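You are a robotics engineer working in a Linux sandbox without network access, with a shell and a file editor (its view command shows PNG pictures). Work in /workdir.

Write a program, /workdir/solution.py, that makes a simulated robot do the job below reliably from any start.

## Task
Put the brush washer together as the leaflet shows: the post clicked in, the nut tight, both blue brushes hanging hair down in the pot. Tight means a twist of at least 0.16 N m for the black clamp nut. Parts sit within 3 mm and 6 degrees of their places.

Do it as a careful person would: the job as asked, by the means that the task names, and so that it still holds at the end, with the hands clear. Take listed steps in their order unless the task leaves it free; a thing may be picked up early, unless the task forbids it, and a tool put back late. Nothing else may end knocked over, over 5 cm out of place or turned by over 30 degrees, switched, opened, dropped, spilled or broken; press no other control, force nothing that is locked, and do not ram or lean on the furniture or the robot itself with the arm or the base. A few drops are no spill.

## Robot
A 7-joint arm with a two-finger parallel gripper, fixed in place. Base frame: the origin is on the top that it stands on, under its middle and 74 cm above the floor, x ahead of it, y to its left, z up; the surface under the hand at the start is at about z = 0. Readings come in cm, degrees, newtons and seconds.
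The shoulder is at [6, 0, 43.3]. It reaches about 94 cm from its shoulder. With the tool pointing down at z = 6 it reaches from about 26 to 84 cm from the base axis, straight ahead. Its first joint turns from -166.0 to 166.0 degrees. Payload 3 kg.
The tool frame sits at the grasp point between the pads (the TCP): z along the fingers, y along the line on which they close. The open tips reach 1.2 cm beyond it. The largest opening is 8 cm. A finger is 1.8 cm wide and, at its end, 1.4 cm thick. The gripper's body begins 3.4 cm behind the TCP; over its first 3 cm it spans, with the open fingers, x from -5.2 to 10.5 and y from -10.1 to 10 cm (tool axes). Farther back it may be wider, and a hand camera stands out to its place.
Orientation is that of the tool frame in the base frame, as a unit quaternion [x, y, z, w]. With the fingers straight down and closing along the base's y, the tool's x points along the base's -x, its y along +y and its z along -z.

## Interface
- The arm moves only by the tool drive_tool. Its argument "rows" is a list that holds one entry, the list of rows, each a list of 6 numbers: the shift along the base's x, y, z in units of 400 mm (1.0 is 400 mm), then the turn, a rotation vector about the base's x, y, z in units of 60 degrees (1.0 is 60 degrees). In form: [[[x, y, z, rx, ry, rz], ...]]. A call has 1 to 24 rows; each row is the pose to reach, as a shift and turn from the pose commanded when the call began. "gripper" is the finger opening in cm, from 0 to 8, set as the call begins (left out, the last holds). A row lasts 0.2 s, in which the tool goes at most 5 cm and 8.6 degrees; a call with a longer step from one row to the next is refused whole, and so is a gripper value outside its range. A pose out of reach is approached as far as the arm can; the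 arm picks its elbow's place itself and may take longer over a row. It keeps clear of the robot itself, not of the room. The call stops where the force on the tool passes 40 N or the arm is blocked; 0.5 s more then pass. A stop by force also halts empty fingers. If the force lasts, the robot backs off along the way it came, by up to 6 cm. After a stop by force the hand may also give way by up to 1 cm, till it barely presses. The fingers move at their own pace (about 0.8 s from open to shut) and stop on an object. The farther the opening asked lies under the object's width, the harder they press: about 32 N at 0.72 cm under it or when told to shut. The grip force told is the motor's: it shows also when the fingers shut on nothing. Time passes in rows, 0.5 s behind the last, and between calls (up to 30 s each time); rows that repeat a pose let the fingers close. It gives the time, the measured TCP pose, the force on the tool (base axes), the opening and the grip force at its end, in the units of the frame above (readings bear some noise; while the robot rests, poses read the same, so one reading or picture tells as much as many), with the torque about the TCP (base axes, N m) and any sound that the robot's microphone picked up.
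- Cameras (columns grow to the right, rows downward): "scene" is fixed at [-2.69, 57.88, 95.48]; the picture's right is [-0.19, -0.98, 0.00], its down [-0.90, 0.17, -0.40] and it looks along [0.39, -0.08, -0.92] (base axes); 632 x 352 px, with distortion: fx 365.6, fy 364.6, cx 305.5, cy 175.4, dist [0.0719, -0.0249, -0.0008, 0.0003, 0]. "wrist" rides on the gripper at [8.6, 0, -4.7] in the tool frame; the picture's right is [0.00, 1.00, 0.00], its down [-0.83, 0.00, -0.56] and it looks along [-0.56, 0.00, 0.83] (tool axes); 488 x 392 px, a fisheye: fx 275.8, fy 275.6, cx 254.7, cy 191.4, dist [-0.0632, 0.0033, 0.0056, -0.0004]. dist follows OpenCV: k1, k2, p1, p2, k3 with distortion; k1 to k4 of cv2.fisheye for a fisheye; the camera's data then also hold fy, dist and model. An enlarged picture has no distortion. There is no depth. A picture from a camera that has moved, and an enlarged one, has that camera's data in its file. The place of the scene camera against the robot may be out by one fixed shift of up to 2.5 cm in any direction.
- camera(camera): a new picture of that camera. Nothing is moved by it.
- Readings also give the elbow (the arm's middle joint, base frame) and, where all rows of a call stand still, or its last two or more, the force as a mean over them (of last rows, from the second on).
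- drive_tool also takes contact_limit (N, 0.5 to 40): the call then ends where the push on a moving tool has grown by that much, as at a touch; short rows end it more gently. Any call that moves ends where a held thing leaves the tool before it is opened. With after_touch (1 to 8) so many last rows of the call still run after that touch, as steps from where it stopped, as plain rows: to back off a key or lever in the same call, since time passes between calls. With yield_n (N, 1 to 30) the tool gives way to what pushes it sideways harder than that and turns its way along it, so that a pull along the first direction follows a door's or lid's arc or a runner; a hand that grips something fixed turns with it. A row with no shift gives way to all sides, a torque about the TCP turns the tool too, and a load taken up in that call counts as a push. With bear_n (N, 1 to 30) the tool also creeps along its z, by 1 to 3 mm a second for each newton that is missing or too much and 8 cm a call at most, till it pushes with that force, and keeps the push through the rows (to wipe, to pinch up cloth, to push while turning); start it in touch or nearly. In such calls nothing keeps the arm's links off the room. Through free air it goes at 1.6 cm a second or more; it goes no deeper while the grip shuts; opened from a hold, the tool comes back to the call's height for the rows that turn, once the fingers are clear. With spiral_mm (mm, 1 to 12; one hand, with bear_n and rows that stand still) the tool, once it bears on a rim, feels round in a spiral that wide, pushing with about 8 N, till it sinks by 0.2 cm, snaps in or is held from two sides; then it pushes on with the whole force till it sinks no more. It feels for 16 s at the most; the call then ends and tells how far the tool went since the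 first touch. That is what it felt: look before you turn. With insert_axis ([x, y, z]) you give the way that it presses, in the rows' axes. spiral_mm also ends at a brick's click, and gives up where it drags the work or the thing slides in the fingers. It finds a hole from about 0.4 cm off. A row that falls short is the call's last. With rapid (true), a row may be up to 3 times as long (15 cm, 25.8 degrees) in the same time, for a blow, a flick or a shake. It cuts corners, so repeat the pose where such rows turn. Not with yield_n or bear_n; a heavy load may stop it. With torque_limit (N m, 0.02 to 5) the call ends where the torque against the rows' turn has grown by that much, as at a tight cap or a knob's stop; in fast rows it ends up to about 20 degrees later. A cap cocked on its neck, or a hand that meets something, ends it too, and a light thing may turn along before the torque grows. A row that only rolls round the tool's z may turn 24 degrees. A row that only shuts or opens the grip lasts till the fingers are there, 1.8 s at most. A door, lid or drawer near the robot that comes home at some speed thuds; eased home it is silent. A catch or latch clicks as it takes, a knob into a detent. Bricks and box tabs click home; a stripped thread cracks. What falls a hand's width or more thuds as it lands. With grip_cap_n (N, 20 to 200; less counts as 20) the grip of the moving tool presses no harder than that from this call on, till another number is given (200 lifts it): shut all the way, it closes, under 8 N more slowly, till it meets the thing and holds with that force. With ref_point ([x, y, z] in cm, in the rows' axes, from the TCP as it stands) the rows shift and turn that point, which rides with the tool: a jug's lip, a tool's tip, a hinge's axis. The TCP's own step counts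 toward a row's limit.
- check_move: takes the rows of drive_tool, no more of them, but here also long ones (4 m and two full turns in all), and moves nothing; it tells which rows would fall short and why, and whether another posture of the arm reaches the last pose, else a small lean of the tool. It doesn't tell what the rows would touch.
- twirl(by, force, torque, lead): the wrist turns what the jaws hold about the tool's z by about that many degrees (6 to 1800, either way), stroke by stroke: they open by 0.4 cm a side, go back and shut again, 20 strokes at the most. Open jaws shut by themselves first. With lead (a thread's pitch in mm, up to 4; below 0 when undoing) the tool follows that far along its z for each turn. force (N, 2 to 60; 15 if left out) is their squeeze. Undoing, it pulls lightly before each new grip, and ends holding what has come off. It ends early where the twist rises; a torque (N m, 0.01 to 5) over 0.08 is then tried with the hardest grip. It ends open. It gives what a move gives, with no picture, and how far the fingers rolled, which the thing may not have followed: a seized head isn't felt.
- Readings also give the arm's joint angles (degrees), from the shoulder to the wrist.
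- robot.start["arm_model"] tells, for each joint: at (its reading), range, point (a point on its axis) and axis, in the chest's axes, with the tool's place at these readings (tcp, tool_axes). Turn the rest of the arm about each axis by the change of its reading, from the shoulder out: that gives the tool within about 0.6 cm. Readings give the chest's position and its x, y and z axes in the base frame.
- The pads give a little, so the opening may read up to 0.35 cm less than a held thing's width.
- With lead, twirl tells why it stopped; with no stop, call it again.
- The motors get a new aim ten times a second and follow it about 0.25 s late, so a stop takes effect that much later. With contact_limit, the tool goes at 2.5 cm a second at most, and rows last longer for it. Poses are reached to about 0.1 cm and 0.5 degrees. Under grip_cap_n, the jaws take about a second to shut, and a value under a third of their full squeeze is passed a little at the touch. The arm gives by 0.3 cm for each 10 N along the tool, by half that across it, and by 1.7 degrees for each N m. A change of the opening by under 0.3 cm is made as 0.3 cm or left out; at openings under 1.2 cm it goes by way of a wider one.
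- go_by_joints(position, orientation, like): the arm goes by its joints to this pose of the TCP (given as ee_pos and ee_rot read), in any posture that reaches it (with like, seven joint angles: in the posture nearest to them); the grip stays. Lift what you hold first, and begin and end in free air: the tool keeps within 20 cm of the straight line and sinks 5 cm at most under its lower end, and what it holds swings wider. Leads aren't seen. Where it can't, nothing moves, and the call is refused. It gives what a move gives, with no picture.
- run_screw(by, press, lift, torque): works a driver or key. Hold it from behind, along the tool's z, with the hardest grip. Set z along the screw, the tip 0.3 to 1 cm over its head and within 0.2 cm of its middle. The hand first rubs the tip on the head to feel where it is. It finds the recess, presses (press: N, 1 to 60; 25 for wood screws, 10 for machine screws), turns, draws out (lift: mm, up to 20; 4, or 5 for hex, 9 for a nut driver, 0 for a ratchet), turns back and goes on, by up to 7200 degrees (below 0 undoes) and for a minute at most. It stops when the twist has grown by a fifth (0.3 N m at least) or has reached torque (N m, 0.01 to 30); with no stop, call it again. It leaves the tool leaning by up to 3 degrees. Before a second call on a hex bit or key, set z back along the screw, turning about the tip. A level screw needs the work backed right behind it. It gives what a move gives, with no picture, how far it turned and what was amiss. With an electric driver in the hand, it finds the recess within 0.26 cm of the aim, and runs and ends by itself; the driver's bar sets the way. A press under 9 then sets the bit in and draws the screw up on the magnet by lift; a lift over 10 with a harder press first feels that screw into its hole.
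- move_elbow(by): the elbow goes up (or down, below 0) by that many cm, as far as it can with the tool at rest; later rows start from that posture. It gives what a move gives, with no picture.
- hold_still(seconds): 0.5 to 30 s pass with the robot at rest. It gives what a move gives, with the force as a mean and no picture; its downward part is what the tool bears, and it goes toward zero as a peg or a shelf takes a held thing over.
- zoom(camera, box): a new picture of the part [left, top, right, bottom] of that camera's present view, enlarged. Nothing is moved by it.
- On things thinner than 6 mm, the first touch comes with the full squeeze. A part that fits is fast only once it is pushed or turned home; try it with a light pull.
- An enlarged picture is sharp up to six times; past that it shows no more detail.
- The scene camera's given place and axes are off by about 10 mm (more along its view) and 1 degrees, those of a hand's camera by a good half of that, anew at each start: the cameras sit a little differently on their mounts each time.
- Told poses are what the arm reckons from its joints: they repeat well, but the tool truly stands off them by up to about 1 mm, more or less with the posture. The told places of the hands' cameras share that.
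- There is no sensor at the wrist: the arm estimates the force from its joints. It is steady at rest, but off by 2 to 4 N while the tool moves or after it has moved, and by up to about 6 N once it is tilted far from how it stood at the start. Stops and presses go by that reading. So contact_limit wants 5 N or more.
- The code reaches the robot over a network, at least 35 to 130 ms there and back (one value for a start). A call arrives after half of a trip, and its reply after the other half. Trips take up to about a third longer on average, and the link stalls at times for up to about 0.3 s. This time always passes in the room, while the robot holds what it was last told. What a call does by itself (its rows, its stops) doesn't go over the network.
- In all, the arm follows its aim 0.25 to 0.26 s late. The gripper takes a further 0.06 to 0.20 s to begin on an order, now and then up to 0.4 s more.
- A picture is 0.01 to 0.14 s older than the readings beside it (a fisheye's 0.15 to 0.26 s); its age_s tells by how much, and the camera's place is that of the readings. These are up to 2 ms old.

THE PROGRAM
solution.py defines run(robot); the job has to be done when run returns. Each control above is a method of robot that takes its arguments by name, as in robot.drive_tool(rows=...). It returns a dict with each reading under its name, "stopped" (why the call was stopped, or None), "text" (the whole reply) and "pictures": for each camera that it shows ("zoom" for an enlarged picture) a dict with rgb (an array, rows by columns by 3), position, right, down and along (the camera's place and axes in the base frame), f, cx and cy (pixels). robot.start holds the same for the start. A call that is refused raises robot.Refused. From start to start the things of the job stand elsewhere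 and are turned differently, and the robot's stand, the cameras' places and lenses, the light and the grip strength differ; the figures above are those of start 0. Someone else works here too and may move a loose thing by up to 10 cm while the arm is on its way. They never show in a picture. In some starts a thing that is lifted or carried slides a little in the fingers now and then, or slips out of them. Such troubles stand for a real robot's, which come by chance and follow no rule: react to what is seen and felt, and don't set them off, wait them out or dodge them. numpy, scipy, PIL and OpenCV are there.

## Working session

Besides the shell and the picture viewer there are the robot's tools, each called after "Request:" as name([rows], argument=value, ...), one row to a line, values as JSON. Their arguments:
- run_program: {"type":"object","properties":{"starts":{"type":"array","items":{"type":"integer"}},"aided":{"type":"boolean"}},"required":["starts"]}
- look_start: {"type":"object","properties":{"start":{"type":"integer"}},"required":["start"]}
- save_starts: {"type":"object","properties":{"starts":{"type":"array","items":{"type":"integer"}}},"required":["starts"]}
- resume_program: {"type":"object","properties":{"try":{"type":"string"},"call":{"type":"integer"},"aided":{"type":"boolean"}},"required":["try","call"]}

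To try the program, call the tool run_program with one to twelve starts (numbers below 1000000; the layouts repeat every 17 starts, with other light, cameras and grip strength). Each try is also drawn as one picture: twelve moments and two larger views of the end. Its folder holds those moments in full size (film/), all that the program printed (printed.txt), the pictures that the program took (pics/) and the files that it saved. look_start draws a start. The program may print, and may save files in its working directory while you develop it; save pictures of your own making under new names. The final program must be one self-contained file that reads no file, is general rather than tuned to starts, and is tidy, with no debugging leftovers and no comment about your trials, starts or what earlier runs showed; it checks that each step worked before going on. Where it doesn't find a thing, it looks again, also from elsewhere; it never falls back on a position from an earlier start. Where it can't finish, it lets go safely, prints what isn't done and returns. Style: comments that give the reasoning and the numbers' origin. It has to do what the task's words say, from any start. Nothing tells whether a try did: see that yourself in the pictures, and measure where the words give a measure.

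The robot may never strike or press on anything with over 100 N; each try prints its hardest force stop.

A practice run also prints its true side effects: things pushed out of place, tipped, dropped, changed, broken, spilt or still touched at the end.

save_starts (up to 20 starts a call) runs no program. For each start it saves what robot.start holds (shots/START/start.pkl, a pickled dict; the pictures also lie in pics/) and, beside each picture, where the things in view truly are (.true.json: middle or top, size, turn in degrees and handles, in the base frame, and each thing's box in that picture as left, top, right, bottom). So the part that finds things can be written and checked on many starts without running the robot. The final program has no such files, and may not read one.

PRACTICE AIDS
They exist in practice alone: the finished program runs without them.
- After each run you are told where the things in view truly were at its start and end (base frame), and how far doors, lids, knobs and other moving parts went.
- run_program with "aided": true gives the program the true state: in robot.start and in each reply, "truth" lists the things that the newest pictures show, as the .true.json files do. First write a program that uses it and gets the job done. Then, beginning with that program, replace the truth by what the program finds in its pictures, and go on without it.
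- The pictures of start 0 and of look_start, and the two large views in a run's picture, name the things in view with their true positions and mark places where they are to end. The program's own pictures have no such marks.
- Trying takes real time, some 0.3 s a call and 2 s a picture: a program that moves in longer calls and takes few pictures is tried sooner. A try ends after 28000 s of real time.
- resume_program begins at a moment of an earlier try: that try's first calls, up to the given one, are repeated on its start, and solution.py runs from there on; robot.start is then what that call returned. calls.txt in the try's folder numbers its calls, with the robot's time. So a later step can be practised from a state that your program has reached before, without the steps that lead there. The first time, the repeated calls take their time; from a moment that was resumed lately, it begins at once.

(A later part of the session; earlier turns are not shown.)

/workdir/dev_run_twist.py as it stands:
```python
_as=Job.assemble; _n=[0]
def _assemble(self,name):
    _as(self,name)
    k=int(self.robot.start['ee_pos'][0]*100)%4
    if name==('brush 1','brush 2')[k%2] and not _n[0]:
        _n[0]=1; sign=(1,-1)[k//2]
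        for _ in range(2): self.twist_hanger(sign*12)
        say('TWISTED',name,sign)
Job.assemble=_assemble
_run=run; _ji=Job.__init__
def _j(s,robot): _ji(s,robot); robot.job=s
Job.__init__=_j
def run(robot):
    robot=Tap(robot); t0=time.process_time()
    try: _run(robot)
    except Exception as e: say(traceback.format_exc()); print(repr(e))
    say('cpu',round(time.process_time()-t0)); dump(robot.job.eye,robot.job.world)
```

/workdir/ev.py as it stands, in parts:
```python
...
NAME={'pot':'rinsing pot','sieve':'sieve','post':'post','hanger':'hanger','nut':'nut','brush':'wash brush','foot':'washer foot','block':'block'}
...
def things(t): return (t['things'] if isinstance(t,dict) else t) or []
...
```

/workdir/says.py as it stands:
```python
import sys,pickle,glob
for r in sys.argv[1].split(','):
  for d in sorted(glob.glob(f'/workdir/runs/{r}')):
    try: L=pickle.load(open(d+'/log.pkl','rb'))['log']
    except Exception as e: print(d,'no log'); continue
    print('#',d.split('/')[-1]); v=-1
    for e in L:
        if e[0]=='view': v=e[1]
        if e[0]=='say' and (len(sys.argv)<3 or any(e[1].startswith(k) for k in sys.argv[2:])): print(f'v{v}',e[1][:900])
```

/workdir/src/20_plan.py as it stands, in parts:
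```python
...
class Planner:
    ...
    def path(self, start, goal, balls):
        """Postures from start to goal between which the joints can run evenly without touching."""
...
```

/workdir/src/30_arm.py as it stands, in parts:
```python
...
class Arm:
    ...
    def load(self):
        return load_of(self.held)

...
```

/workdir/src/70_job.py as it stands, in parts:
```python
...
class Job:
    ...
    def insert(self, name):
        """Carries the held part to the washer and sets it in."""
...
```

```bash
cd /workdir && sh mk.sh dev_run_twist.py && sed -n 200,300p src/70_job.py && cat dev_log.py && cat score.py
```

```text
            say("slip", name, ps(seen @ inverse(hold)))
            self.arm.held[name] = seen

    def well_gripped(self):
        """False if the fingers are on a thinner or thicker piece than was meant, or the part has swung far."""
        return abs(self.arm.width - self.width) < 0.25 and self.hold_seen

    def observe(self):
        """Checks the hold and, if enough of it is in sight, the washer's place."""
        world, view, foot = self.world, self.eye.look(), self.world["foot"]
        self.check_hold(view)
        if not self.hold_seen:
            raise Setback("the part has turned in the fingers")
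        if self.survey.washer_in_sight(view.tool) > IN_SIGHT:
            parts = self.survey.landmarks()
            found = self.survey.track(self.eye.closer(view, parts, foot, world.but(*parts) | self.arm.carried))
            if not found or gap(world["foot"], foot) > 1.5:
                raise Setback("the washer is not where it was")

    def is_in(self, name, place, tolerance):
        """Whether the held part has come down into the place."""
        x, y, z = (self.arm.carried[name] - place)[:3, 3]
        say("miss", name, round(np.hypot(x, y), 2), round(z, 2))
        return np.hypot(x, y) < tolerance and -0.5 < z < HANDLING[kind(name)].slack

    def sits(self, name):
        """Whether the part, as last measured, is in its seat, with a margin to the 3 mm and 6 degrees asked for."""
        place = self.world["foot"] @ self.seat(name) @ (DROOP if name == "hanger" else ITSELF)
        # Only the sieve is free to stand off its middle; the others, once in, can't be far from it.
        return (name in self.set_in and tilt(inverse(place) @ self.world[name]) < 4.5
                and gap(place, self.world[name]) < (0.22 if name == "sieve" else 0.35))

    # ---- taking

    def take(self, name, spot, tool, posture):
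        how, arm, world = HANDLING[kind(name)], self.arm, self.world
        grip = inverse(world[name]) @ tool
        arm.grip(how.opening)
        arm.travel(backed(tool, STANDOFF), posture)
        parts, views = self.sight(name)
        tool = world[name] @ grip
        self.failed[spot] += 1
        if not all(arm.line(backed(tool, back), step, contact_limit=TOUCH) for back, step in ((5, 3.0), (0.4, 0.4))):
            raise Setback(f"the hand met something on its way to the {name}")
        # A second look from so much nearer tells depth from place, and shows that the part is still there.
        others = world.but(*parts)
        near = self.eye.closer(self.eye.look(), parts, world[name], others)
        pose, share = measure(views + near, parts, world[name], LEVEL, others, rivals=NEARER_OR_FARTHER)
        still = measure(near, parts, pose, (0.03,) * 6, others, reach=0.05)[1]
        say("near", name, round(share, 2), round(still, 2), ps(inverse(world[name]) @ pose))
        if min(share, still) < DOUBTFUL:
            raise Setback(f"the {name} is not between the fingers")
        world[name] = pose
        arm.aim = arm.pose
        if not arm.line(pose @ grip, 0.15, rest=1, contact_limit=TOUCH):
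            arm.line(backed(arm.pose, 0.1))
        # Closing, the fingers centre the part between them and square it; the rest stays as it was.
        x, _, z = (inverse(arm.pose) @ pose @ grip)[:3, 3]
        arm.grip(0)
        self.width, self.hold_seen = spot[2], True
        say("width", name, arm.width, arm.force)
        if not self.well_gripped():
            raise Setback(f"the fingers closed to {arm.width:.1f} cm on the {name}")
        self.failed.clear()
        self.origin = world.pop(name)
        arm.held = {name: shift(x, 0, z) @ inverse(grip)}
        self.learn_bias(self.eye.look())

    def lift(self, name):
        """Lifts the held part straight up into free air, and further if it slides down in the fingers."""
        arm = self.arm
        for height in (HANDLING[kind(name)].entry + HOVER, HOVER):
            if self.world.distance(carry(arm.pose, arm.load[:, :3])).min() > HOVER / 2:
                return
            if not arm.line(raised(arm.aim, height), 0.8):
                raise Setback(f"the {name} is caught on something")
            self.check_hold(self.eye.look())

    def fetch(self, name):
        """Grips the part so that it can be mounted; if no grip serves, it is first laid down more handily."""
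        if name not in self.world:
            raise Setback(f"the {name} was not found")
        how = HANDLING[kind(name)]
        for _ in range(3):
            # A spot that has failed twice waits till the others have had their turn.
            spots = sorted(how.spots, key=lambda spot: self.failed[spot] // 2)
            if spots[0] == how.spots[0] and (plan := self.plan(name, self.world["foot"] @ self.seats(name), spots[0])):
                return self.take(name, spots[0], *plan)
            # Only on something raised can the hand lean far enough to turn the flat nut over.
            on_block = name == "nut" and "block" in self.world
            free = raised(self.world["block"], BLOCK_TOP) if on_block else self.free_spot(name)
            for resting, spot in itertools.product(rests(name), spots):
                places = [free @ turn(z=yaw) @ resting @ turn(z=spin)
                          for yaw in ANY_SPIN for spin in (how.spins if tilt(resting) > 1 else (0,))]
                if plan := self.plan(name, places, spot):
                    self.take(name, spot, *plan)
                    self.set_aside(name, places)
                    break
            else:
                break
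        raise Setback(f"the {name} can't be gripped where it is")
# ---------------------------------------------------------------- development log
import pickle, time, traceback, sys
DROP=[]; SEED=0
LOG = []; TRUTH = []; STATE = []
def ps(P): return np.r_[P[:3,3],np.degrees(rotation_vectors(P[:3,:3]))].round(2).tolist()
class Tap:
    def __init__(s, r): s.r=r; s.start=r.start; s.Refused=r.Refused; s.n=0; s.job=None
    def __getattr__(s, k):
        f=getattr(s.r,k)
        def g(**kw):
            if DROP and k=='go_by_joints' and s.job.arm.held and (name:=list(s.job.arm.held)[0]) in DROP:
              s.rnd=s.__dict__.get('rnd') or np.random.default_rng(int(s.start['ee_pos'][0]*100)%9973+SEED)
              if s.rnd.random()<.6:
                DROP.remove(name); to=np.array(kw['position'])-s.job.arm.aim[:3,3]; to*=min(s.rnd.uniform(.1,.7),14/np.linalg.norm(to)); sp=s.rnd.normal(0,5,3)
                s.r.drive_tool(rows=[[[*(to*q/40),*(sp*q/60)] for q in (1/3,2/3,1)]]); s.n+=1
                s.r.drive_tool(rows=[[[0.]*6]*4],gripper=min(s.job.arm.width+1.5,8)); s.n+=1; say('DROP',name)
                return s.drive_tool(rows=[[[0.]*6]],gripper=0)
            o=f(**kw); s.n+=1
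            if 'truth' in o: TRUTH.append((s.n,o['truth']))
            LOG.append(('call',s.n,k,{a:b for a,b in kw.items() if a!='rows'},{a:b for a,b in o.items() if a not in('pictures','truth')}))
            if s.job: STATE.append((s.n,dict(s.job.world),dict(s.job.arm.held)))
            return o
        return g
VIEWS=[]
_vi=View.__init__
def _v(self,picture,tool,mount,width):
    _vi(self,picture,tool,mount,width)
    if sys._getframe(1).f_code.co_name=="would_see": return
    self.id=len(VIEWS); VIEWS.append(({**picture,'rgb':cv2.imencode('.png',picture['rgb'])[1]},tool,width,None)); LOG.append(('view',self.id))
View.__init__=_v
_me=measure
def measure(views,parts,pose,spread,things,frame=None,reach=0.3,rivals=(),enough=0.8):
    o=_me(views,parts,pose,spread,things,frame,reach,rivals,enough); LOG.append(('measure',[v.id for v in views],dict(parts),pose,np.array(spread),dict(things),frame,reach,o)); return o
_se=Scene.search
def _s(self,parts,resting,world,middle,reach,grain=0.5):
    o=_se(self,parts,resting,world,middle,reach,grain); LOG.append(('search',[v.id for v,_ in self.views],dict(parts),resting,dict(self.screens),middle,reach,grain,None,o)); return o
Scene.search=_s
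def say(*a): LOG.append(('say',' '.join(str(x) for x in a)))
def dump(eye,world): pickle.dump(dict(log=LOG,views=VIEWS,truth=TRUTH,state=STATE,mount=eye.mount,told=eye.told,world=dict(world),table=world.table),open('log.pkl','wb'))
# score.py 'RUNglob': true end state from the logs of aided runs
import sys; sys.path.insert(0,'.')
from ev import *
for r in sorted(glob.glob('runs/'+sys.argv[1])):
    try: d=pickle.load(open(r+'/log.pkl','rb'))
    except Exception as e: print(r,'no log'); continue
    last={}
    for n,t in d['truth']:
        b=[x for x in things(t) if 'wash brush' in x['name']]
        for x in things(t):
            if 'wash brush' not in x['name']: last[x['name']]=x
        if len(b)==2: last['b']=b
    g=lambda k:[x for n,x in last.items() if NAME[k] in n][0]
    S=[e[1] for e in d['log'] if e[0]=='say']; clock=[e[4]['clock'] for e in d['log'] if e[0]=='call' and 'clock' in e[4]][-1]
    o=''; bad=False
    if last:
      ft=g('foot'); yaw=ft['yaw']+180*(np.cos(np.radians(ft['yaw']-heading(d['world']['foot'])))<0); F=shift(*ft['centre'][:2],0)@turn(z=yaw)
      for k in('pot','sieve','post','hanger','nut'):
        x=g(k); e=np.linalg.norm(carry(inverse(F@SEAT[k]),x['centre'])-MID[k]); o+=f" {k[:3]} {e:.2f}"+('/%d'%x['tilt'] if x['tilt'] else ''); bad|=e>.3 or x['tilt']>5
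      o+=' y%d'%((g('hanger')['yaw']-yaw+90)%180-90)
      for x in last.get('b',[]):
        e=min(np.linalg.norm(carry(inverse(F@SEAT['hanger']),x['centre'])-(a,b,1)) for a,b in HOLES); o+=f' b {e:.2f}'+('/%d'%x['tilt'] if x['tilt'] else ''); bad|=e>.55 or x['tilt']>5
    print(r[5:].replace('start',''),'BAD' if bad else 'ok ',o,'%ds'%clock,S[-1],'|',' ; '.join(s[8:60] for s in S if s.startswith('setback')),'|',' '.join(s.split()[1] for s in S if s.startswith('slip')))
```

Request:
run_program(starts=[600,602,604,611], aided=true)

```text
start 600: the program ran to its end; ended at 1385 s after 778 calls; force stops 0; side effects: none; picture: runs/045_start600/film.png
truly, at the start (base frame, cm): brush washer foot middle [48.1, 22.4, 0.9], turned -139.0 degrees; steel rinsing pot middle [30.7, 17.1, 3.0], turned 61.0 degrees; rinsing sieve middle [49.5, -10.6, 3.5], turned 56.0 degrees; red brush hanger middle [64.0, 35.6, 0.5], turned -145.0 degrees; blue wash brush middle [35.7, 3.2, 1.6], turned -27.0 degrees; blue wash brush middle [39.9, 1.0, 1.6], turned -27.0 degrees; square washer post middle [39.6, 35.2, 7.3], turned -142.0 degrees; black clamp nut middle [61.5, 15.9, 0.7], turned 106.0 degrees; small peg block middle [39.6, 35.2, 1.0], turned -142.0 degrees; double brush rest middle [37.5, 1.6, 0.8], turned -118.0 degrees; leaflet middle [87.1, 32.8, 13.3], turned -136.0 degrees
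truly, at the end (base frame, cm): brush washer foot middle [47.8, 21.9, 0.9], turned -140.0 degrees; steel rinsing pot middle [45.8, 20.3, 4.0], turned 99.0 degrees; rinsing sieve middle [45.6, 20.5, 4.9], turned 91.0 degrees; red brush hanger middle [48.3, 22.6, 12.2], turned -142.0 degrees; blue wash brush middle [46.4, 18.5, 12.5], turned -51.0 degrees; blue wash brush middle [43.9, 21.7, 12.5], turned 2.0 degrees; square washer post middle [51.7, 25.2, 7.3], turned -140.0 degrees; black clamp nut middle [51.4, 25.0, 13.6], turned 99.0 degrees
Setback: the brush 1 does not sit as it should.
The brush washer is put together.

start 602: the program ran to its end; ended at 981 s after 603 calls; force stops 0; side effects: none; picture: runs/045_start602/film.png
truly, at the start (base frame, cm): brush washer foot middle [71.3, 16.4, 0.9], turned -82.0 degrees; steel rinsing pot middle [55.6, 53.5, 3.0], turned 89.0 degrees; rinsing sieve middle [56.6, 18.7, 3.5], turned 159.0 degrees; red brush hanger middle [31.0, 20.4, 0.5], turned 13.0 degrees; blue wash brush middle [72.5, 35.4, 1.6], turned 97.0 degrees; blue wash brush middle [71.9, 40.1, 1.6], turned 97.0 degrees; square washer post middle [43.7, 27.2, 7.3], turned -14.0 degrees; black clamp nut middle [50.8, 35.2, 0.7], turned 153.0 degrees; small peg block middle [43.7, 27.2, 1.0], turned -14.0 degrees
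truly, at the end (base frame, cm): brush washer foot middle [71.3, 16.4, 0.9], turned -82.0 degrees; steel rinsing pot middle [71.7, 13.9, 4.0], turned 71.0 degrees; rinsing sieve middle [71.7, 14.0, 4.9], turned 137.0 degrees; red brush hanger middle [71.1, 17.8, 12.3], turned -82.0 degrees; blue wash brush middle [69.8, 13.7, 12.8], turned 89.0 degrees; blue wash brush middle [73.6, 14.2, 12.8], turned 78.0 degrees; square washer post middle [70.6, 21.8, 7.1], turned 8.0 degrees; black clamp nut middle [70.6, 21.8, 13.5], turned 110.0 degrees
Setback: the pot has moved.
Setback: the hanger slipped out of the fingers.
The brush washer is put together.

start 604: the program ran to its end; ended at 1056 s after 589 calls; force stops 0; side effects: none; picture: runs/045_start604/film.png
truly, at the start (base frame, cm): brush washer foot middle [49.2, 23.9, 0.9], turned -7.0 degrees; steel rinsing pot middle [64.1, 4.7, 3.0], turned -165.0 degrees; rinsing sieve middle [81.9, 7.0, 3.5], turned -5.0 degrees; red brush hanger middle [18.8, 24.4, 0.5], turned -32.0 degrees; blue wash brush middle [66.5, 36.1, 1.6], turned 69.0 degrees; blue wash brush middle [68.2, 40.5, 1.6], turned 69.0 degrees; square washer post middle [32.9, 19.4, 7.3], turned -21.0 degrees; black clamp nut middle [34.5, 11.1, 0.7], turned -174.0 degrees; small peg block middle [32.9, 19.4, 1.0], turned -21.0 degrees
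truly, at the end (base frame, cm): brush washer foot middle [49.2, 23.9, 0.9], turned -7.0 degrees; steel rinsing pot middle [51.6, 23.6, 4.0], turned -142.0 degrees; rinsing sieve middle [51.6, 23.5, 4.9], turned 18.0 degrees; red brush hanger middle [47.8, 24.3, 12.3], turned -4.0 degrees; blue wash brush middle [51.9, 25.9, 12.8], turned 37.0 degrees; blue wash brush middle [51.6, 22.0, 12.8], turned 55.0 degrees; square washer post middle [43.7, 24.6, 7.1], turned -8.0 degrees; black clamp nut middle [43.7, 24.6, 13.5], turned -161.0 degrees
Not done: the hanger stands askew.

start 611: the program ran to its end; ended at 1017 s after 666 calls; force stops 0; side effects: none; picture: runs/045_start611/film.png
truly, at the start (base frame, cm): brush washer foot middle [55.5, 22.2, 0.9], turned 97.0 degrees; steel rinsing pot middle [54.1, 41.5, 3.0], turned 26.0 degrees; rinsing sieve middle [87.6, 23.1, 3.5], turned 155.0 degrees; red brush hanger middle [30.4, 37.8, 0.5], turned -37.0 degrees; blue wash brush middle [70.9, 35.1, 1.6], turned 90.0 degrees; blue wash brush middle [70.9, 39.9, 1.6], turned 90.0 degrees; square washer post middle [39.3, 19.9, 7.3], turned -35.0 degrees; black clamp nut middle [30.1, 13.9, 0.7], turned -50.0 degrees; small peg block middle [39.3, 19.9, 1.0], turned -35.0 degrees
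truly, at the end (base frame, cm): brush washer foot middle [55.5, 22.2, 0.9], turned 97.0 degrees; steel rinsing pot middle [55.3, 24.7, 4.0], turned 3.0 degrees; rinsing sieve middle [55.3, 24.6, 4.9], turned -48.0 degrees; red brush hanger middle [55.7, 20.7, 12.3], turned 96.0 degrees; blue wash brush middle [57.3, 24.8, 12.8], turned -105.0 degrees; blue wash brush middle [53.4, 24.5, 12.8], turned -27.0 degrees; square washer post middle [56.2, 16.7, 7.1], turned 7.0 degrees; black clamp nut middle [56.2, 16.7, 13.5], turned 171.0 degrees
Setback: the washer is not where it was.
Setback: the washer is not where it was.
Setback: the washer is not where it was.
The brush washer is put together.
```

```bash
cd /workdir && python score.py '045*'; cat ev.py | head -60; python says.py runs/045_start600 2>/dev/null | tail -70
```

```text
045_600 BAD  pot 0.09 sie 0.35 pos 0.43/3 han 0.65/3 nut 0.76/3 y-2 b 0.86/3 b 0.76/3 1385s cpu 231 | the brush 1 does not sit as it should | brush
045_602 ok   pot 0.06 sie 0.09 pos 0.07 han 0.03 nut 0.09 y0 b 0.15 b 0.03 981s cpu 132 | the pot has moved ; the hanger slipped out of the fingers | pot
045_604 ok   pot 0.08 sie 0.13 pos 0.06 han 0.23 nut 0.08 y3 b 0.32 b 0.42 1055s cpu 180 |  | hanger brush
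045_611 ok   pot 0.11 sie 0.13 pos 0.06 han 0.07 nut 0.08 y-1 b 0.18 b 0.20 1017s cpu 123 | the washer is not where it was ; the washer is not where it was ; the washer is not where it was | pot hanger nut brush
# ev.py RUN [keys]: says with the true error of the held part (tool frame) and of the foot
import sys; sys.path.insert(0,'.')
from dev_v import *
NAME={'pot':'rinsing pot','sieve':'sieve','post':'post','hanger':'hanger','nut':'nut','brush':'wash brush','foot':'washer foot','block':'block'}
MID={'pot':(0,0,3),'sieve':(0,0,3.5),'post':(0,0,5.3),'hanger':(4.05,0,.5),'nut':(0,0,.65),'brush':(0,0,0),'foot':(0,0,.9),'block':(0,0,1)}
def things(t): return (t['things'] if isinstance(t,dict) else t) or []
def true_of(t,name,est):
    c=[x for x in things(t) if NAME[kind(name)] in x['name']]
    return min(c,key=lambda x:np.linalg.norm(np.array(x['centre'])-est)) if c else None
def tool(o):
    P=shift(*o['ee_pos']); P[:3,:3]=Rotation.from_quat(o['ee_rot']).as_matrix(); return P
def f(a): return '('+' '.join('%.2f'%x for x in a)+')'
def walk(d):
    T=dict(d['truth']); S={n:(w,h) for n,w,h in d['state']}; P=None; n=0; v=-1
    for e in d['log']:
        if e[0]=='view': v=e[1]
        if e[0]=='call':
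            n=e[1]
            if 'ee_pos' in e[4]: P=tool(e[4])
        yield e,n,v,P,T.get(n),S.get(n+1,S.get(n,({},{})))
if __name__=='__main__':
  for r in sorted(glob.glob('/workdir/runs/'+sys.argv[1])):
    d=pickle.load(open(r+'/log.pkl','rb')); print('#',r.split('/')[-1],'table %.2f'%d['table']); keys=sys.argv[2:]; lo,hi=0,1e9
    if keys and keys[0][0].isdigit(): lo,hi=map(int,keys.pop(0).split('-'))
    for e,n,v,P,t,(w,h) in walk(d):
        if e[0]=='say' and lo<=n<=hi and (not keys or any(e[1].startswith(k) for k in keys)):
            o=''
            for name,hold in h.items():
                est=carry(P@hold,MID[kind(name)]); x=true_of(t,name,est)
                if x: o+=' H'+f(P[:3,:3].T@(est-x['centre']))+' t%d'%x['tilt']
            if 'foot' in w and e[1][:4] in('foot','lowe'):
                x=true_of(t,'foot',0)
                if x: o+=' F'+f(np.r_[(w['foot'][:3,3]-x['centre'])[:2],(heading(w['foot'])-x['yaw']+90)%180-90])
            print(n,f'v{v}',re.sub(r'(?<=\d),','',e[1][:150]) if (re:=__import__('re')) else '',o)
```

View /workdir/runs/045_start600/film.png

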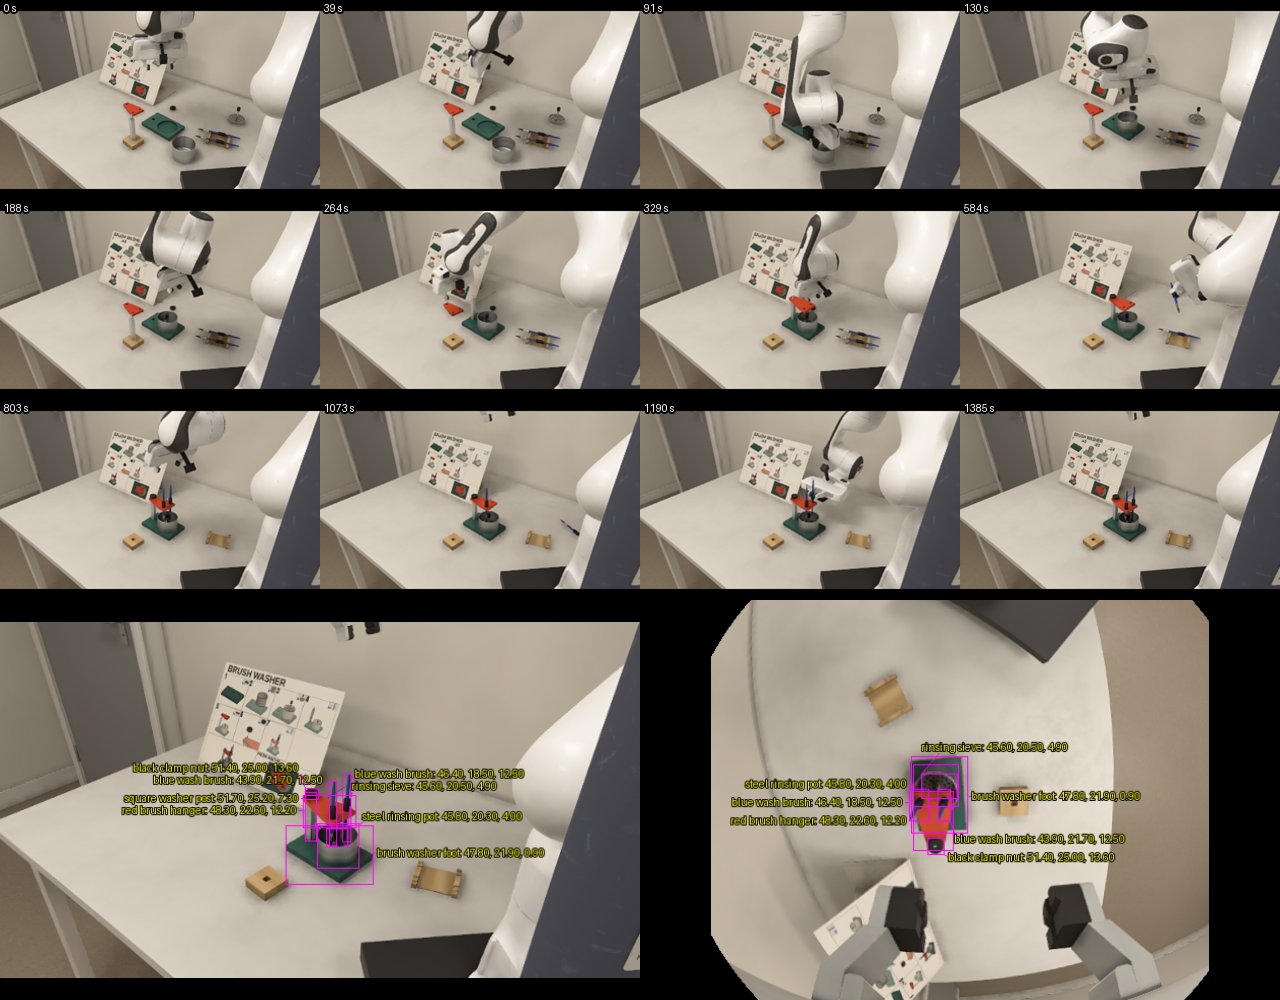

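```bash
cd /workdir && python ev.py 045_start600 380-800 | cut -c1-170 | head -120; cat > tr.py <<'E'
# tr.py RUN names : true places whenever they change
import sys; sys.path.insert(0,'.')
from ev import *
d=pickle.load(open('runs/'+sys.argv[1]+'/log.pkl','rb')); last={}
for n,t in d['truth']:
    for k in sys.argv[2:]:
        c=[x for x in things(t) if NAME[k] in x['name']]
        if not c: continue
        x=c[0]; v=(*x['centre'],x['yaw'],x['tilt'])
        if v!=last.get(k): print(n,k,v); last[k]=v
E
python tr.py 045_start600 post foot | tail -30
```

```text
# 045_start600 table -0.05
384 v136 sight brush 2 0.91 [-0.04 0.07 -0.01 0.04 -0.29 0.0] 
389 v138 near brush 2 0.85 0.76 [0.0 0.03 0.01 0.03 -0.0 -0.0] 
391 v138 width brush 2 1.26 [0.54 1.75 0.8 ]  H(0.06 0.00 -0.07) t90
394 v140 bias 0.76 [0.01 -0.02 -0.04 -0.01 0.35 -0.13]  H(0.06 0.00 -0.07) t90
398 v142 hold brush 2 0.76 0.74 1.26 [0.01 -0.0 -0.01 0.01 0.13 0.05]  H(-0.01 0.05 -0.08) t90
398 v142 vantage -6.2 [-7.  0. -7.] 70.0  H(-0.01 0.05 -0.08) t90
406 v144 hold brush 2 0.76 0.71 1.26 [-0.01 -0.0 0.01 0.02 -0.1 0.13]  H(-0.06 0.03 -0.17) t0
407 v145 foot 0.9 [0.04 -0.04 -0.09 0.0 -0.0 -0.13]  H(-0.06 0.03 -0.17) t0 F(-0.04 0.02 -0.51)
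412 v147 hold brush 2 0.76 0.64 1.26 [-0.01 0.0 0.02 -0.0 -0.26 -0.01]  H(-0.02 -0.04 -0.12) t0
416 v149 hold brush 2 0.76 0.66 1.26 [-0.01 0.0 0.01 -0.0 -0.22 -0.01]  H(-0.02 -0.04 -0.12) t0
420 v149 lower True 0.05 [0.05 0.03 0.01 -0.04 -0.22 -0.21] [0.7 1.  0. ]  H(0.02 0.05 -0.14) t0 F(-0.04 0.02 -0.51)
423 v151 hold brush 2 0.76 0.72 1.26 [0.0 0.0 -0.0 0.01 -0.1 0.05]  H(0.02 0.05 -0.14) t0
424 v152 foot 0.83 [0.0 -0.03 -0.07 0.0 0.0 0.13]  F(-0.06 0.04 -0.38)
424 v152 miss brush 2 0.04 0.04 
437 v152 snug 1.0 the twist at the wrist rose to the torque asked for [0.06 -0.28 -0.33] 
446 v152 snug 0.0 the twist at the wrist rose to the torque asked for [0.17 0.03 -0.17] 
447 v152 TWISTED brush 2 -1 
460 v158 foot 0.81 [0.03 0.11 -0.01 0.0 -0.0 -0.48]  F(-0.01 0.04 0.14)
460 v158 try hanger 0.86 [0.02 -0.01 0.02 0.05 0.07 -1.87] 
460 v158 examine hanger 0.86 [0.02 -0.01 0.02 0.05 0.07 -1.87] 
460 v158 askew -2.97 0.17 
470 v158 snug 24.0 None [0.27 -0.16 -0.16] 
484 v164 foot 0.71 [0.22 0.18 -0.04 0.0 -0.0 0.52]  F(-0.06 0.06 -0.34)
484 v164 try hanger 0.3 [0.02 0.0 -0.02 -0.0 0.02 0.16] 
484 v164 try hanger 0.64 [0.02 0.01 -0.01 -0.96 0.59 5.37] 
484 v164 try hanger 0.64 [0.02 0.01 -0.01 -0.96 0.59 5.37] 
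484 v164 examine hanger 0.64 [0.02 0.01 -0.01 -0.96 0.59 5.37] 
484 v164 askew 2.4 1.07 
495 v164 snug 24.0 None [0.25 -0.1 -0.07] 
509 v170 foot 0.81 [0.09 0.11 -0.03 0.0 -0.0 -0.45]  F(0.05 0.02 0.20)
509 v170 try hanger 0.34 [0.03 -0.01 -0.01 0.0 -0.0 -0.1] 
509 v170 try hanger 0.49 [-0.04 -0.11 0.09 -8.24 -0.73 -5.59] 
509 v170 try hanger 0.49 [-0.04 -0.11 0.09 -8.24 -0.73 -5.59] 
509 v170 try hanger 0.49 [-0.04 -0.11 0.09 -8.24 -0.73 -5.59] 
509 v170 try hanger 0.49 [-0.04 -0.11 0.09 -8.24 -0.73 -5.59] 
509 v170 examine hanger 0.49 [-0.04 -0.11 0.09 -8.24 -0.73 -5.59] 
509 v170 askew 2.4 1.07 
519 v170 snug 24.0 None [0.19 -0.27 -0.08] 
533 v176 foot 0.82 [0.05 0.05 -0.01 0.0 0.0 -0.58]  F(0.05 0.05 0.62)
533 v176 try hanger 0.36 [0.02 -0.01 -0.02 0.0 0.0 -0.16] 
533 v176 try hanger 0.6 [-0.03 -0.08 0.28 -1.42 1.59 -5.62] 
533 v176 try hanger 0.6 [-0.03 -0.08 0.28 -1.42 1.59 -5.62] 
533 v176 try hanger 0.6 [-0.03 -0.08 0.28 -1.42 1.59 -5.62] 
533 v176 try hanger 0.6 [-0.03 -0.08 0.28 -1.42 1.59 -5.62] 
533 v176 examine hanger 0.6 [-0.03 -0.08 0.28 -1.42 1.59 -5.62] 
533 v176 askew -3.27 3.19 
543 v176 snug 24.0 None [0.15 -0.32 -0.16] 
558 v182 foot 0.83 [0.03 -0.0 -0.02 -0.0 0.0 0.01]  F(0.02 0.03 -0.37)
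558 v182 try hanger 0.31 [0.02 0.04 0.01 0.0 -0.03 -0.04] 
558 v182 try hanger 0.76 [0.01 0.08 -0.28 2.27 -2.12 6.76] 
558 v182 try hanger 0.76 [0.01 0.08 -0.28 2.27 -2.12 6.76] 
558 v182 examine hanger 0.76 [0.01 0.08 -0.28 2.27 -2.12 6.76] 
558 v182 askew 3.53 0.19 
572 v188 foot 0.8 [-0.01 0.03 0.01 -0.0 -0.0 -0.04]  F(0.05 0.01 -0.41)
572 v188 try brush 2 0.79 [-0.05 -0.07 0.07 -0.06 -0.14 0.02] 
572 v188 examine brush 2 0.79 [-0.05 -0.07 0.07 -0.06 -0.14 0.02] 
586 v194 foot 0.85 [-0.0 -0.04 0.0 0.0 -0.0 0.04]  F(0.03 0.05 -0.37)
586 v194 try brush 1 0.16 [0.02 -0.02 -0.0 -0.0 -0.0 0.0] 
586 v194 try brush 1 0.16 [0.02 -0.02 -0.0 -0.0 -0.0 0.0] 
586 v194 examine brush 1 0.16 [0.02 -0.02 -0.0 -0.0 -0.0 0.0] 
586 v194 setback the brush 1 does not sit as it should 
586 v194 == brush 1 1 
604 v199 foot 0.79 [-0.0 0.03 -0.02 0.0 0.0 -0.21]  F(0.05 0.03 -0.58)
619 v205 foot 0.86 [-0.0 -0.04 -0.0 0.0 0.0 0.13]  F(0.03 0.06 -0.45)
619 v205 try brush 1 0.22 [0.28 0.5 0.01 -0.02 0.04 0.04] 
619 v205 try brush 1 0.22 [0.28 0.5 0.01 -0.02 0.04 0.04] 
619 v205 examine brush 1 0.22 [0.28 0.5 0.01 -0.02 0.04 0.04] 
634 v211 try brush 1 0.37 [-0.01 -0.08 -0.01 0.0 -0.05 0.0] 
634 v211 try brush 1 0.86 [0.46 -0.82 -0.11 -0.07 0.06 -1.66] 
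634 v211 try brush 1 0.86 [0.46 -0.82 -0.11 -0.07 0.06 -1.66] 
634 v211 examine brush 1 0.86 [0.46 -0.82 -0.11 -0.07 0.06 -1.66] 
634 v211 plan brush 1 [2.0] [[-0.02 0.59 1.6 69.28 -69.28 69.28]] 
642 v213 sight brush 1 0.89 [0.02 0.05 0.01 0.04 -0.01 -0.0] 
647 v215 near brush 1 0.91 0.88 [-0.01 0.03 0.02 0.07 -0.04 -0.0] 
649 v215 width brush 1 1.27 [0.86 1.06 1.77]  H(0.01 -0.02 -0.11) t90
652 v217 bias 0.81 [-0.0 0.0 0.01 -0.0 -0.1 0.15]  H(0.00 -0.03 -0.11) t90
656 v219 hold brush 1 0.81 0.87 1.27 [-0.0 0.01 0.01 -0.01 -0.07 -0.04]  H(-0.00 -0.01 -0.15) t90
656 v219 vantage -6.3 [-4. -6. -7.] 53.5  H(-0.00 -0.01 -0.15) t90
662 v221 hold brush 1 0.81 0.86 1.27 [-0.0 0.0 0.01 -0.01 -0.09 -0.03]  H(-0.02 -0.00 -0.09) t0
663 v222 foot 0.82 [-0.04 0.07 -0.06 -0.0 -0.0 -0.1]  H(-0.02 -0.00 -0.09) t0 F(0.10 0.03 -0.55)
669 v224 hold brush 1 0.81 0.88 1.27 [-0.0 0.0 0.01 -0.01 -0.09 -0.05]  H(0.00 -0.02 -0.05) t0
673 v226 hold brush 1 0.81 0.85 1.27 [-0.0 0.0 0.02 -0.01 -0.1 -0.09]  H(0.00 -0.08 -0.09) t0
677 v226 lower True 0.0 [0.0 0.02 -0.04 -0.3 0.27 0.09] [ 1.3 -1.3 -1.8]  H(-0.00 0.02 -0.04) t0 F(0.10 0.03 -0.55)
680 v228 hold brush 1 0.81 0.85 1.27 [-0.0 0.0 0.0 -0.0 -0.04 -0.04]  H(0.01 0.02 -0.04) t0
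681 v229 foot 0.94 [0.08 0.01 -0.07 0.0 -0.0 -0.0]  F(0.05 -0.02 -0.55)
681 v229 miss brush 1 0.1 0.01 
698 v235 foot 0.83 [-0.02 -0.04 -0.04 -0.0 0.0 0.13]  F(0.03 0.02 -0.42)
698 v235 try hanger 0.86 [-0.01 -0.01 -0.02 0.0 -0.06 0.02] 
698 v235 examine hanger 0.86 [-0.01 -0.01 -0.02 0.0 -0.06 0.02] 
698 v235 askew 3.56 0.13 
709 v235 snug 1.0 the twist at the wrist rose to the torque asked for [0.4 -0.29 -0.13] 
723 v241 foot 0.8 [-0.02 -0.03 0.02 0.0 0.0 0.03]  F(0.03 0.05 -0.39)
723 v241 try hanger 0.31 [0.06 0.01 -0.02 -0.0 0.01 -0.21] 
723 v241 try hanger 0.43 [0.08 -0.13 0.69 0.05 6.98 -6.98] 
723 v241 try hanger 0.43 [0.08 -0.13 0.69 0.05 6.98 -6.98] 
723 v241 try hanger 0.43 [0.08 -0.13 0.69 0.05 6.98 -6.98] 
723 v241 try hanger 0.43 [0.08 -0.13 0.69 0.05 6.98 -6.98] 
723 v241 examine hanger 0.43 [0.08 -0.13 0.69 0.05 6.98 -6.98] 
723 v241 askew 3.56 0.13 
733 v241 snug 9.0 the twist at the wrist rose to the torque asked for [0.38 -0.1 -0.28] 
747 v247 foot 0.82 [0.22 -0.1 -0.02 0.0 0.0 -0.86]  F(-0.00 -0.01 -0.25)
747 v247 try hanger 0.26 [0.05 -0.0 0.03 -0.01 -0.03 -0.43] 
747 v247 try hanger 0.73 [0.58 -0.1 0.18 1.17 3.08 -5.37] 
747 v247 try hanger 0.73 [0.58 -0.1 0.18 1.17 3.08 -5.37] 
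747 v247 examine hanger 0.73 [0.58 -0.1 0.18 1.17 3.08 -5.37] 
747 v247 askew -1.78 3.43 
762 v253 foot 0.77 [-0.01 -0.02 -0.04 0.0 0.0 -0.02]  F(-0.00 0.01 -0.27)
762 v253 try brush 1 0.73 [0.0 0.07 -0.02 -0.47 0.06 4.49] 
762 v253 examine brush 1 0.73 [0.0 0.07 -0.02 -0.47 0.06 4.49] 
776 v259 foot 0.75 [0.02 0.06 -0.01 0.0 -0.0 -0.18]  F(0.02 -0.05 -0.44)
776 v259 try brush 2 0.73 [-0.01 -0.02 0.05 -0.41 0.03 3.77] 
776 v259 examine brush 2 0.73 [-0.01 -0.02 0.05 -0.41 0.03 3.77] 
778 v259 cpu 231 
166 post (52.3, 26.1, 7.2, -139.0, 0)
169 post (52.2, 26.1, 7.1, -139.0, 0)
279 post (52.2, 26.1, 7.1, -138.0, 0)
279 foot (48.1, 22.5, 0.9, -138.0, 0)
434 post (52.2, 26.1, 7.2, -139.0, 0)
434 foot (48.1, 22.5, 0.9, -139.0, 0)
435 post (52.2, 26.1, 7.1, -138.0, 0)
437 foot (48.1, 22.5, 0.9, -138.0, 0)
443 post (52.2, 26.0, 7.2, -139.0, 0)
443 foot (48.1, 22.4, 0.9, -139.0, 0)
444 post (52.2, 26.0, 7.1, -139.0, 0)
467 post (52.0, 26.0, 7.2, -137.0, 1)
467 foot (47.9, 22.3, 1.0, -137.0, 1)
468 post (51.9, 26.0, 7.1, -137.0, 0)
468 foot (47.9, 22.3, 0.9, -137.0, 0)
470 post (52.1, 25.8, 7.1, -138.0, 0)
470 foot (48.1, 22.1, 0.9, -138.0, 0)
492 post (52.2, 25.6, 7.1, -139.0, 0)
492 foot (48.0, 22.0, 0.9, -139.0, 0)
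516 post (52.2, 25.5, 7.1, -140.0, 0)
516 foot (48.0, 21.9, 0.9, -140.0, 0)
517 post (52.2, 25.4, 7.1, -140.0, 0)
519 post (52.2, 25.5, 7.1, -140.0, 0)
540 post (52.2, 25.5, 7.1, -139.0, 0)
540 foot (48.0, 21.9, 0.9, -139.0, 0)
730 post (52.0, 25.4, 7.1, -140.0, 0)
730 foot (47.8, 21.8, 0.9, -140.0, 0)
732 post (51.9, 25.4, 7.2, -141.0, 1)
732 foot (47.8, 21.9, 0.9, -140.0, 0)
733 post (51.7, 25.2, 7.3, -140.0, 3)
```

```bash
cd /workdir && for r in 044 045; do python ev.py "${r}_*" askew snug TWIST | cut -c1-110; done; ls runs/044_start600; grep -n "def square_hanger" -A14 runs/044_start600/solution.py 2>/dev/null
```

```text
# 044_start600 table -0.06
475 v168 askew -1.19 0.11 
527 v185 askew -1.11 0.02 
600 v209 snug 1.0 the twist at the wrist rose to the torque asked for [0.29 -0.39 -0.17] 
609 v209 snug 1.0 the twist at the wrist rose to the torque asked for [0.32 -0.2 -0.14] 
610 v209 TWISTED brush 2 -1 
623 v215 askew -2.5 0.76 
633 v215 snug 1.0 the twist at the wrist rose to the torque asked for [0.24 -0.23 -0.16] 
647 v221 askew -2.46 0.41 
657 v221 snug 1.0 the twist at the wrist rose to the torque asked for [0.26 -0.26 -0.2] 
671 v227 askew -2.31 0.65 
681 v227 snug 1.0 the twist at the wrist rose to the torque asked for [0.2 -0.34 -0.24] 
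695 v233 askew -2.22 0.62 
705 v233 snug 1.0 the twist at the wrist rose to the torque asked for [0.07 -0.21 -0.26] 
719 v239 askew -1.59 0.99 
# 044_start602 table -0.03
# 044_start606 table -0.04
314 v118 askew -0.79 0.04 
373 v138 snug 1.0 the twist at the wrist rose to the torque asked for [-0.16 -0.12 0.36] 
382 v138 snug 1.0 the twist at the wrist rose to the torque asked for [-0.04 0.11 0.03] 
383 v138 TWISTED brush 1 -1 
397 v144 askew -2.64 0.68 
406 v144 snug 1.0 the twist at the wrist rose to the torque asked for [0.07 0.11 0.12] 
421 v150 askew -2.61 0.47 
430 v150 snug 1.0 the twist at the wrist rose to the torque asked for [-0.04 -0.13 0.14] 
445 v156 askew -2.44 0.48 
454 v156 snug 1.0 the twist at the wrist rose to the torque asked for [-0.02 -0.1 0.12] 
469 v162 askew -1.52 1.07 
478 v162 snug 2.0 the twist at the wrist rose to the torque asked for [-0.05 -0.03 0.29] 
493 v168 askew -1.6 0.09 
567 v199 askew -1.05 1.45 
# 044_start608 table -0.05
359 v134 askew -0.39 0.02 
421 v158 askew -0.58 0.06 
492 v182 snug 14.0 the twist at the wrist rose to the torque asked for [-0.01 -0.11 0.0] 
501 v182 snug 14.0 the twist at the wrist rose to the torque asked for [0.27 -0.01 -0.09] 
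502 v182 TWISTED brush 2 1 
515 v188 askew -0.21 0.09 
# 044_start609 table 0.00
376 v138 askew -1.1 0.08 
432 v155 snug 14.0 the twist at the wrist rose to the torque asked for [0.13 -0.32 0.04] 
441 v155 snug 14.0 the twist at the wrist rose to the torque asked for [0.06 0.05 0.04] 
442 v155 TWISTED brush 1 1 
456 v161 askew 0.53 0.06 
530 v191 askew 0.5 0.04 
# 044_start611 table -0.06
313 v117 askew -0.86 0.05 
412 v150 snug 1.0 the twist at the wrist rose to the torque asked for [0.58 -0.21 -0.11] 
421 v150 snug 1.0 the twist at the wrist rose to the torque asked for [0.37 -0.29 -0.08] 
422 v150 TWISTED brush 1 1 
436 v156 askew 0.01 0.06 
514 v186 askew 0.15 0.04 
# 045_start600 table -0.05
312 v111 askew -1.08 0.08 
364 v128 askew -1.1 0.09 
437 v152 snug 1.0 the twist at the wrist rose to the torque asked for [0.06 -0.28 -0.33] 
446 v152 snug 0.0 the twist at the wrist rose to the torque asked for [0.17 0.03 -0.17] 
447 v152 TWISTED brush 2 -1 
460 v158 askew -2.97 0.17 
470 v158 snug 24.0 None [0.27 -0.16 -0.16] 
484 v164 askew 2.4 1.07 
495 v164 snug 24.0 None [0.25 -0.1 -0.07] 
509 v170 askew 2.4 1.07 
519 v170 snug 24.0 None [0.19 -0.27 -0.08] 
533 v176 askew -3.27 3.19 
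543 v176 snug 24.0 None [0.15 -0.32 -0.16] 
558 v182 askew 3.53 0.19 
698 v235 askew 3.56 0.13 
709 v235 snug 1.0 the twist at the wrist rose to the torque asked for [0.4 -0.29 -0.13] 
723 v241 askew 3.56 0.13 
733 v241 snug 9.0 the twist at the wrist rose to the torque asked for [0.38 -0.1 -0.28] 
747 v247 askew -1.78 3.43 
# 045_start602 table -0.03
415 v147 askew -0.4 0.1 
472 v164 snug 14.0 the twist at the wrist rose to the torque asked for [0.1 0.19 0.05] 
481 v164 snug 14.0 the twist at the wrist rose to the torque asked for [-0.11 0.27 -0.05] 
482 v164 TWISTED brush 1 1 
496 v170 askew 0.33 0.11 
573 v199 askew -0.06 0.15 
# 045_start604 table -0.12
319 v118 askew -0.85 0.11 
374 v135 askew -0.79 0.15 
442 v159 snug 1.0 the twist at the wrist rose to the torque asked for [0.08 -0.01 0.12] 
451 v159 snug 1.0 the twist at the wrist rose to the torque asked for [0.02 0.03 -0.07] 
452 v159 TWISTED brush 2 -1 
465 v165 askew -3.25 0.77 
475 v165 snug 1.0 the twist at the wrist rose to the torque asked for [-0.03 0.01 0.07] 
489 v171 askew -3.25 0.77 
499 v171 snug 1.0 the twist at the wrist rose to the torque asked for [-0.01 -0.02 0.07] 
513 v177 askew -3.25 0.77 
523 v177 snug 1.0 the twist at the wrist rose to the torque asked for [-0.1 0.07 -0.1] 
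537 v183 askew -3.25 0.77 
547 v183 snug 1.0 the twist at the wrist rose to the torque asked for [-0.03 0.15 0.05] 
561 v189 askew 3.29 1.76 
# 045_start611 table -0.07
317 v117 askew -0.98 0.04 
539 v188 snug 1.0 the twist at the wrist rose to the torque asked for [0.3 -0.07 -0.21] 
548 v188 snug 1.0 the twist at the wrist rose to the torque asked for [0.57 -0.27 -0.15] 
549 v188 TWISTED brush 1 1 
563 v194 askew -0.68 0.13 
638 v224 askew -0.49 0.16 
calls.txt
film
film.png
log.pkl
pics
printed.txt
solution.py
1826:    def square_hanger(self):
1827-        """Measures the clamped hanger, and turns it back if the play of its square hole has let it go askew."""
1828-        for gain in range(1, 6):
1829-            if self.survey.examine("hanger", self.world["foot"] @ SEAT["hanger"]) > LIKELY:
1830-                self.mounted["hanger"] = inverse(self.world["foot"]) @ self.world["hanger"]
1831-            self.survey.set_foot(self.world["foot"])
1832-            askew = heading(self.mounted["hanger"])
1833-            say("askew", round(askew, 2), round(tilt(self.mounted["hanger"]), 2))
1834-            if abs(askew) < SQUARE or gain == 5:
1835-                return
1836-            # The hand gives by 2 degrees before the hanger follows, and then it may slide in the fingers.
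1837-            self.twist_hanger(-np.sign(askew) * min(2 + gain * abs(askew), 12))
1838-
1839-    # ---- the whole
1840-
```

```bash
cd /workdir && for r in 026 027 032 034; do python score.py "${r}*" | cut -c1-110; done
```

```text
026_200 ok   pot 0.09 sie 0.19 pos 0.04 han 0.10 nut 0.06 y-1 b 0.18 b 0.07 786s cpu 105 | the arm refused its
026_201 ok   pot 0.13 sie 0.03 pos 0.10 han 0.06 nut 0.11 y-1 b 0.16 b 0.21 725s cpu 97 |  | 
026_202 ok   pot 0.08 sie 0.07 pos 0.05 han 0.05 nut 0.07 y-1 b 0.20 b 0.20 893s cpu 150 | the nut did not com
026_203 ok   pot 0.11 sie 0.08 pos 0.06 han 0.07 nut 0.08 y-1 b 0.18 b 0.20 1049s cpu 180 | the sieve slipped 
026_204 ok   pot 0.05 sie 0.15 pos 0.02 han 0.03 nut 0.05 y-1 b 0.02 b 0.09 699s cpu 86 |  | 
026_205 ok   pot 0.16 sie 0.10 pos 0.05 han 0.06 nut 0.07 y-1 b 0.22 b 0.15 867s cpu 149 | the arm refused its
026_206 ok   pot 0.07 sie 0.08 pos 0.03 han 0.04 nut 0.06 y-1 b 0.13 b 0.13 704s cpu 84 |  | hanger brush
026_207 ok   pot 0.17 sie 0.05 pos 0.07 han 0.14 nut 0.08 y-1 b 0.18 b 0.18 714s cpu 81 |  | 
027_208 ok   pot 0.16 sie 0.07 pos 0.04 han 0.07 nut 0.07 y0 b 0.12 b 0.11 725s cpu 83 |  | 
027_209 ok   pot 0.18 sie 0.18 pos 0.03 han 0.05 nut 0.06 y0 b 0.10 b 0.18 935s cpu 169 | the sieve is not bet
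027_210 ok   pot 0.08 sie 0.05 pos 0.03 han 0.12 nut 0.06 y-1 b 0.10 b 0.18 812s cpu 102 | the hanger did not 
027_211 ok   pot 0.06 sie 0.05 pos 0.05 han 0.03 nut 0.07 y-1 b 0.09 b 0.13 869s cpu 131 | the pot slipped out
027_212 ok   pot 0.03 sie 0.11 pos 0.04 han 0.05 nut 0.06 y-1 b 0.16 b 0.07 697s cpu 85 |  | 
027_213 ok   pot 0.13 sie 0.02 pos 0.06 han 0.07 nut 0.08 y0 b 0.10 b 0.10 722s cpu 103 |  | hanger hanger bru
027_214 ok   pot 0.13 sie 0.13 pos 0.02 han 0.05 nut 0.05 y-1 b 0.16 b 0.14 688s cpu 81 |  | 
027_215 ok   pot 0.11 sie 0.03 pos 0.05 han 0.03 nut 0.07 y0 b 0.11 b 0.05 807s cpu 125 | the post slipped out
027_216 ok   pot 0.09 sie 0.09 pos 0.05 han 0.08 nut 0.07 y0 b 0.05 b 0.16 719s cpu 85 |  | brush
027_217 ok   pot 0.03 sie 0.29 pos 0.11 han 0.04 nut 0.12 y-1 b 0.14 b 0.08 695s cpu 104 |  | brush
027_222 ok   pot 0.13 sie 0.10 pos 0.05 han 0.05 nut 0.07 y0 b 0.10 b 0.11 716s cpu 85 |  | brush
032_500 ok   pot 0.09 sie 0.05 pos 0.07 han 0.12 nut 0.09 y-1 b 0.17 b 0.24 971s cpu 182 | the pot is not betw
032_501 ok   pot 0.03 sie 0.07 pos 0.04 han 0.05 nut 0.06 y0 b 0.13 b 0.16 776s cpu 117 | the pot has moved | 
032_502 BAD  pot 0.12 sie 0.02 pos 0.06 han 39.58 nut 20.73 y-21 b 21.17/90 b 24.75/90 812s cpu 205 | the hang
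032_503 ok   pot 0.04 sie 0.04 pos 0.02 han 0.05 nut 0.05 y-1 b 0.25 b 0.14 782s cpu 108 | the sieve slipped o
032_504 ok   pot 0.13 sie 0.13 pos 0.05 han 0.03 nut 0.07 y-1 b 0.17 b 0.23 822s cpu 124 | the pot has moved |
032_505 ok   pot 0.02 sie 0.09 pos 0.04 han 0.07 nut 0.06 y-1 b 0.15 b 0.19 930s cpu 134 | the pot slipped out
032_506 ok   pot 0.07 sie 0.11 pos 0.03 han 0.11 nut 0.06 y-1 b 0.10 b 0.08 752s cpu 83 |  | brush
032_507 ok   pot 0.17 sie 0.13 pos 0.10 han 0.06 nut 0.11 y-1 b 0.07 b 0.07 812s cpu 117 | the pot has moved |
032_508 ok   pot 0.07 sie 0.07 pos 0.10 han 0.10 nut 0.12 y-1 b 0.14 b 0.22 756s cpu 89 |  | hanger
032_509 ok   pot 0.08 sie 0.11 pos 0.09 han 0.07 nut 0.10 y-1 b 0.13 b 0.10 791s cpu 82 |  | hanger brush brus
032_510 ok   pot 0.05 sie 0.05 pos 0.02 han 0.03 nut 0.05 y0 b 0.11 b 0.05 745s cpu 90 |  | hanger
032_511 ok   pot 0.10 sie 0.10 pos 0.06 han 0.05 nut 0.08 y0 b 0.08 b 0.11 748s cpu 82 |  | hanger hanger
034_600 ok   pot 0.04 sie 0.10 pos 0.04 han 0.06 nut 0.07 y-1 b 0.14 b 0.16 714s cpu 70 |  | 
034_611 BAD  pot 0.11 sie 55.35/117 pos 17.16 han 32.68 nut 29.16 y46 b 20.42/90 b 23.19/90 799s cpu 367 | the
```

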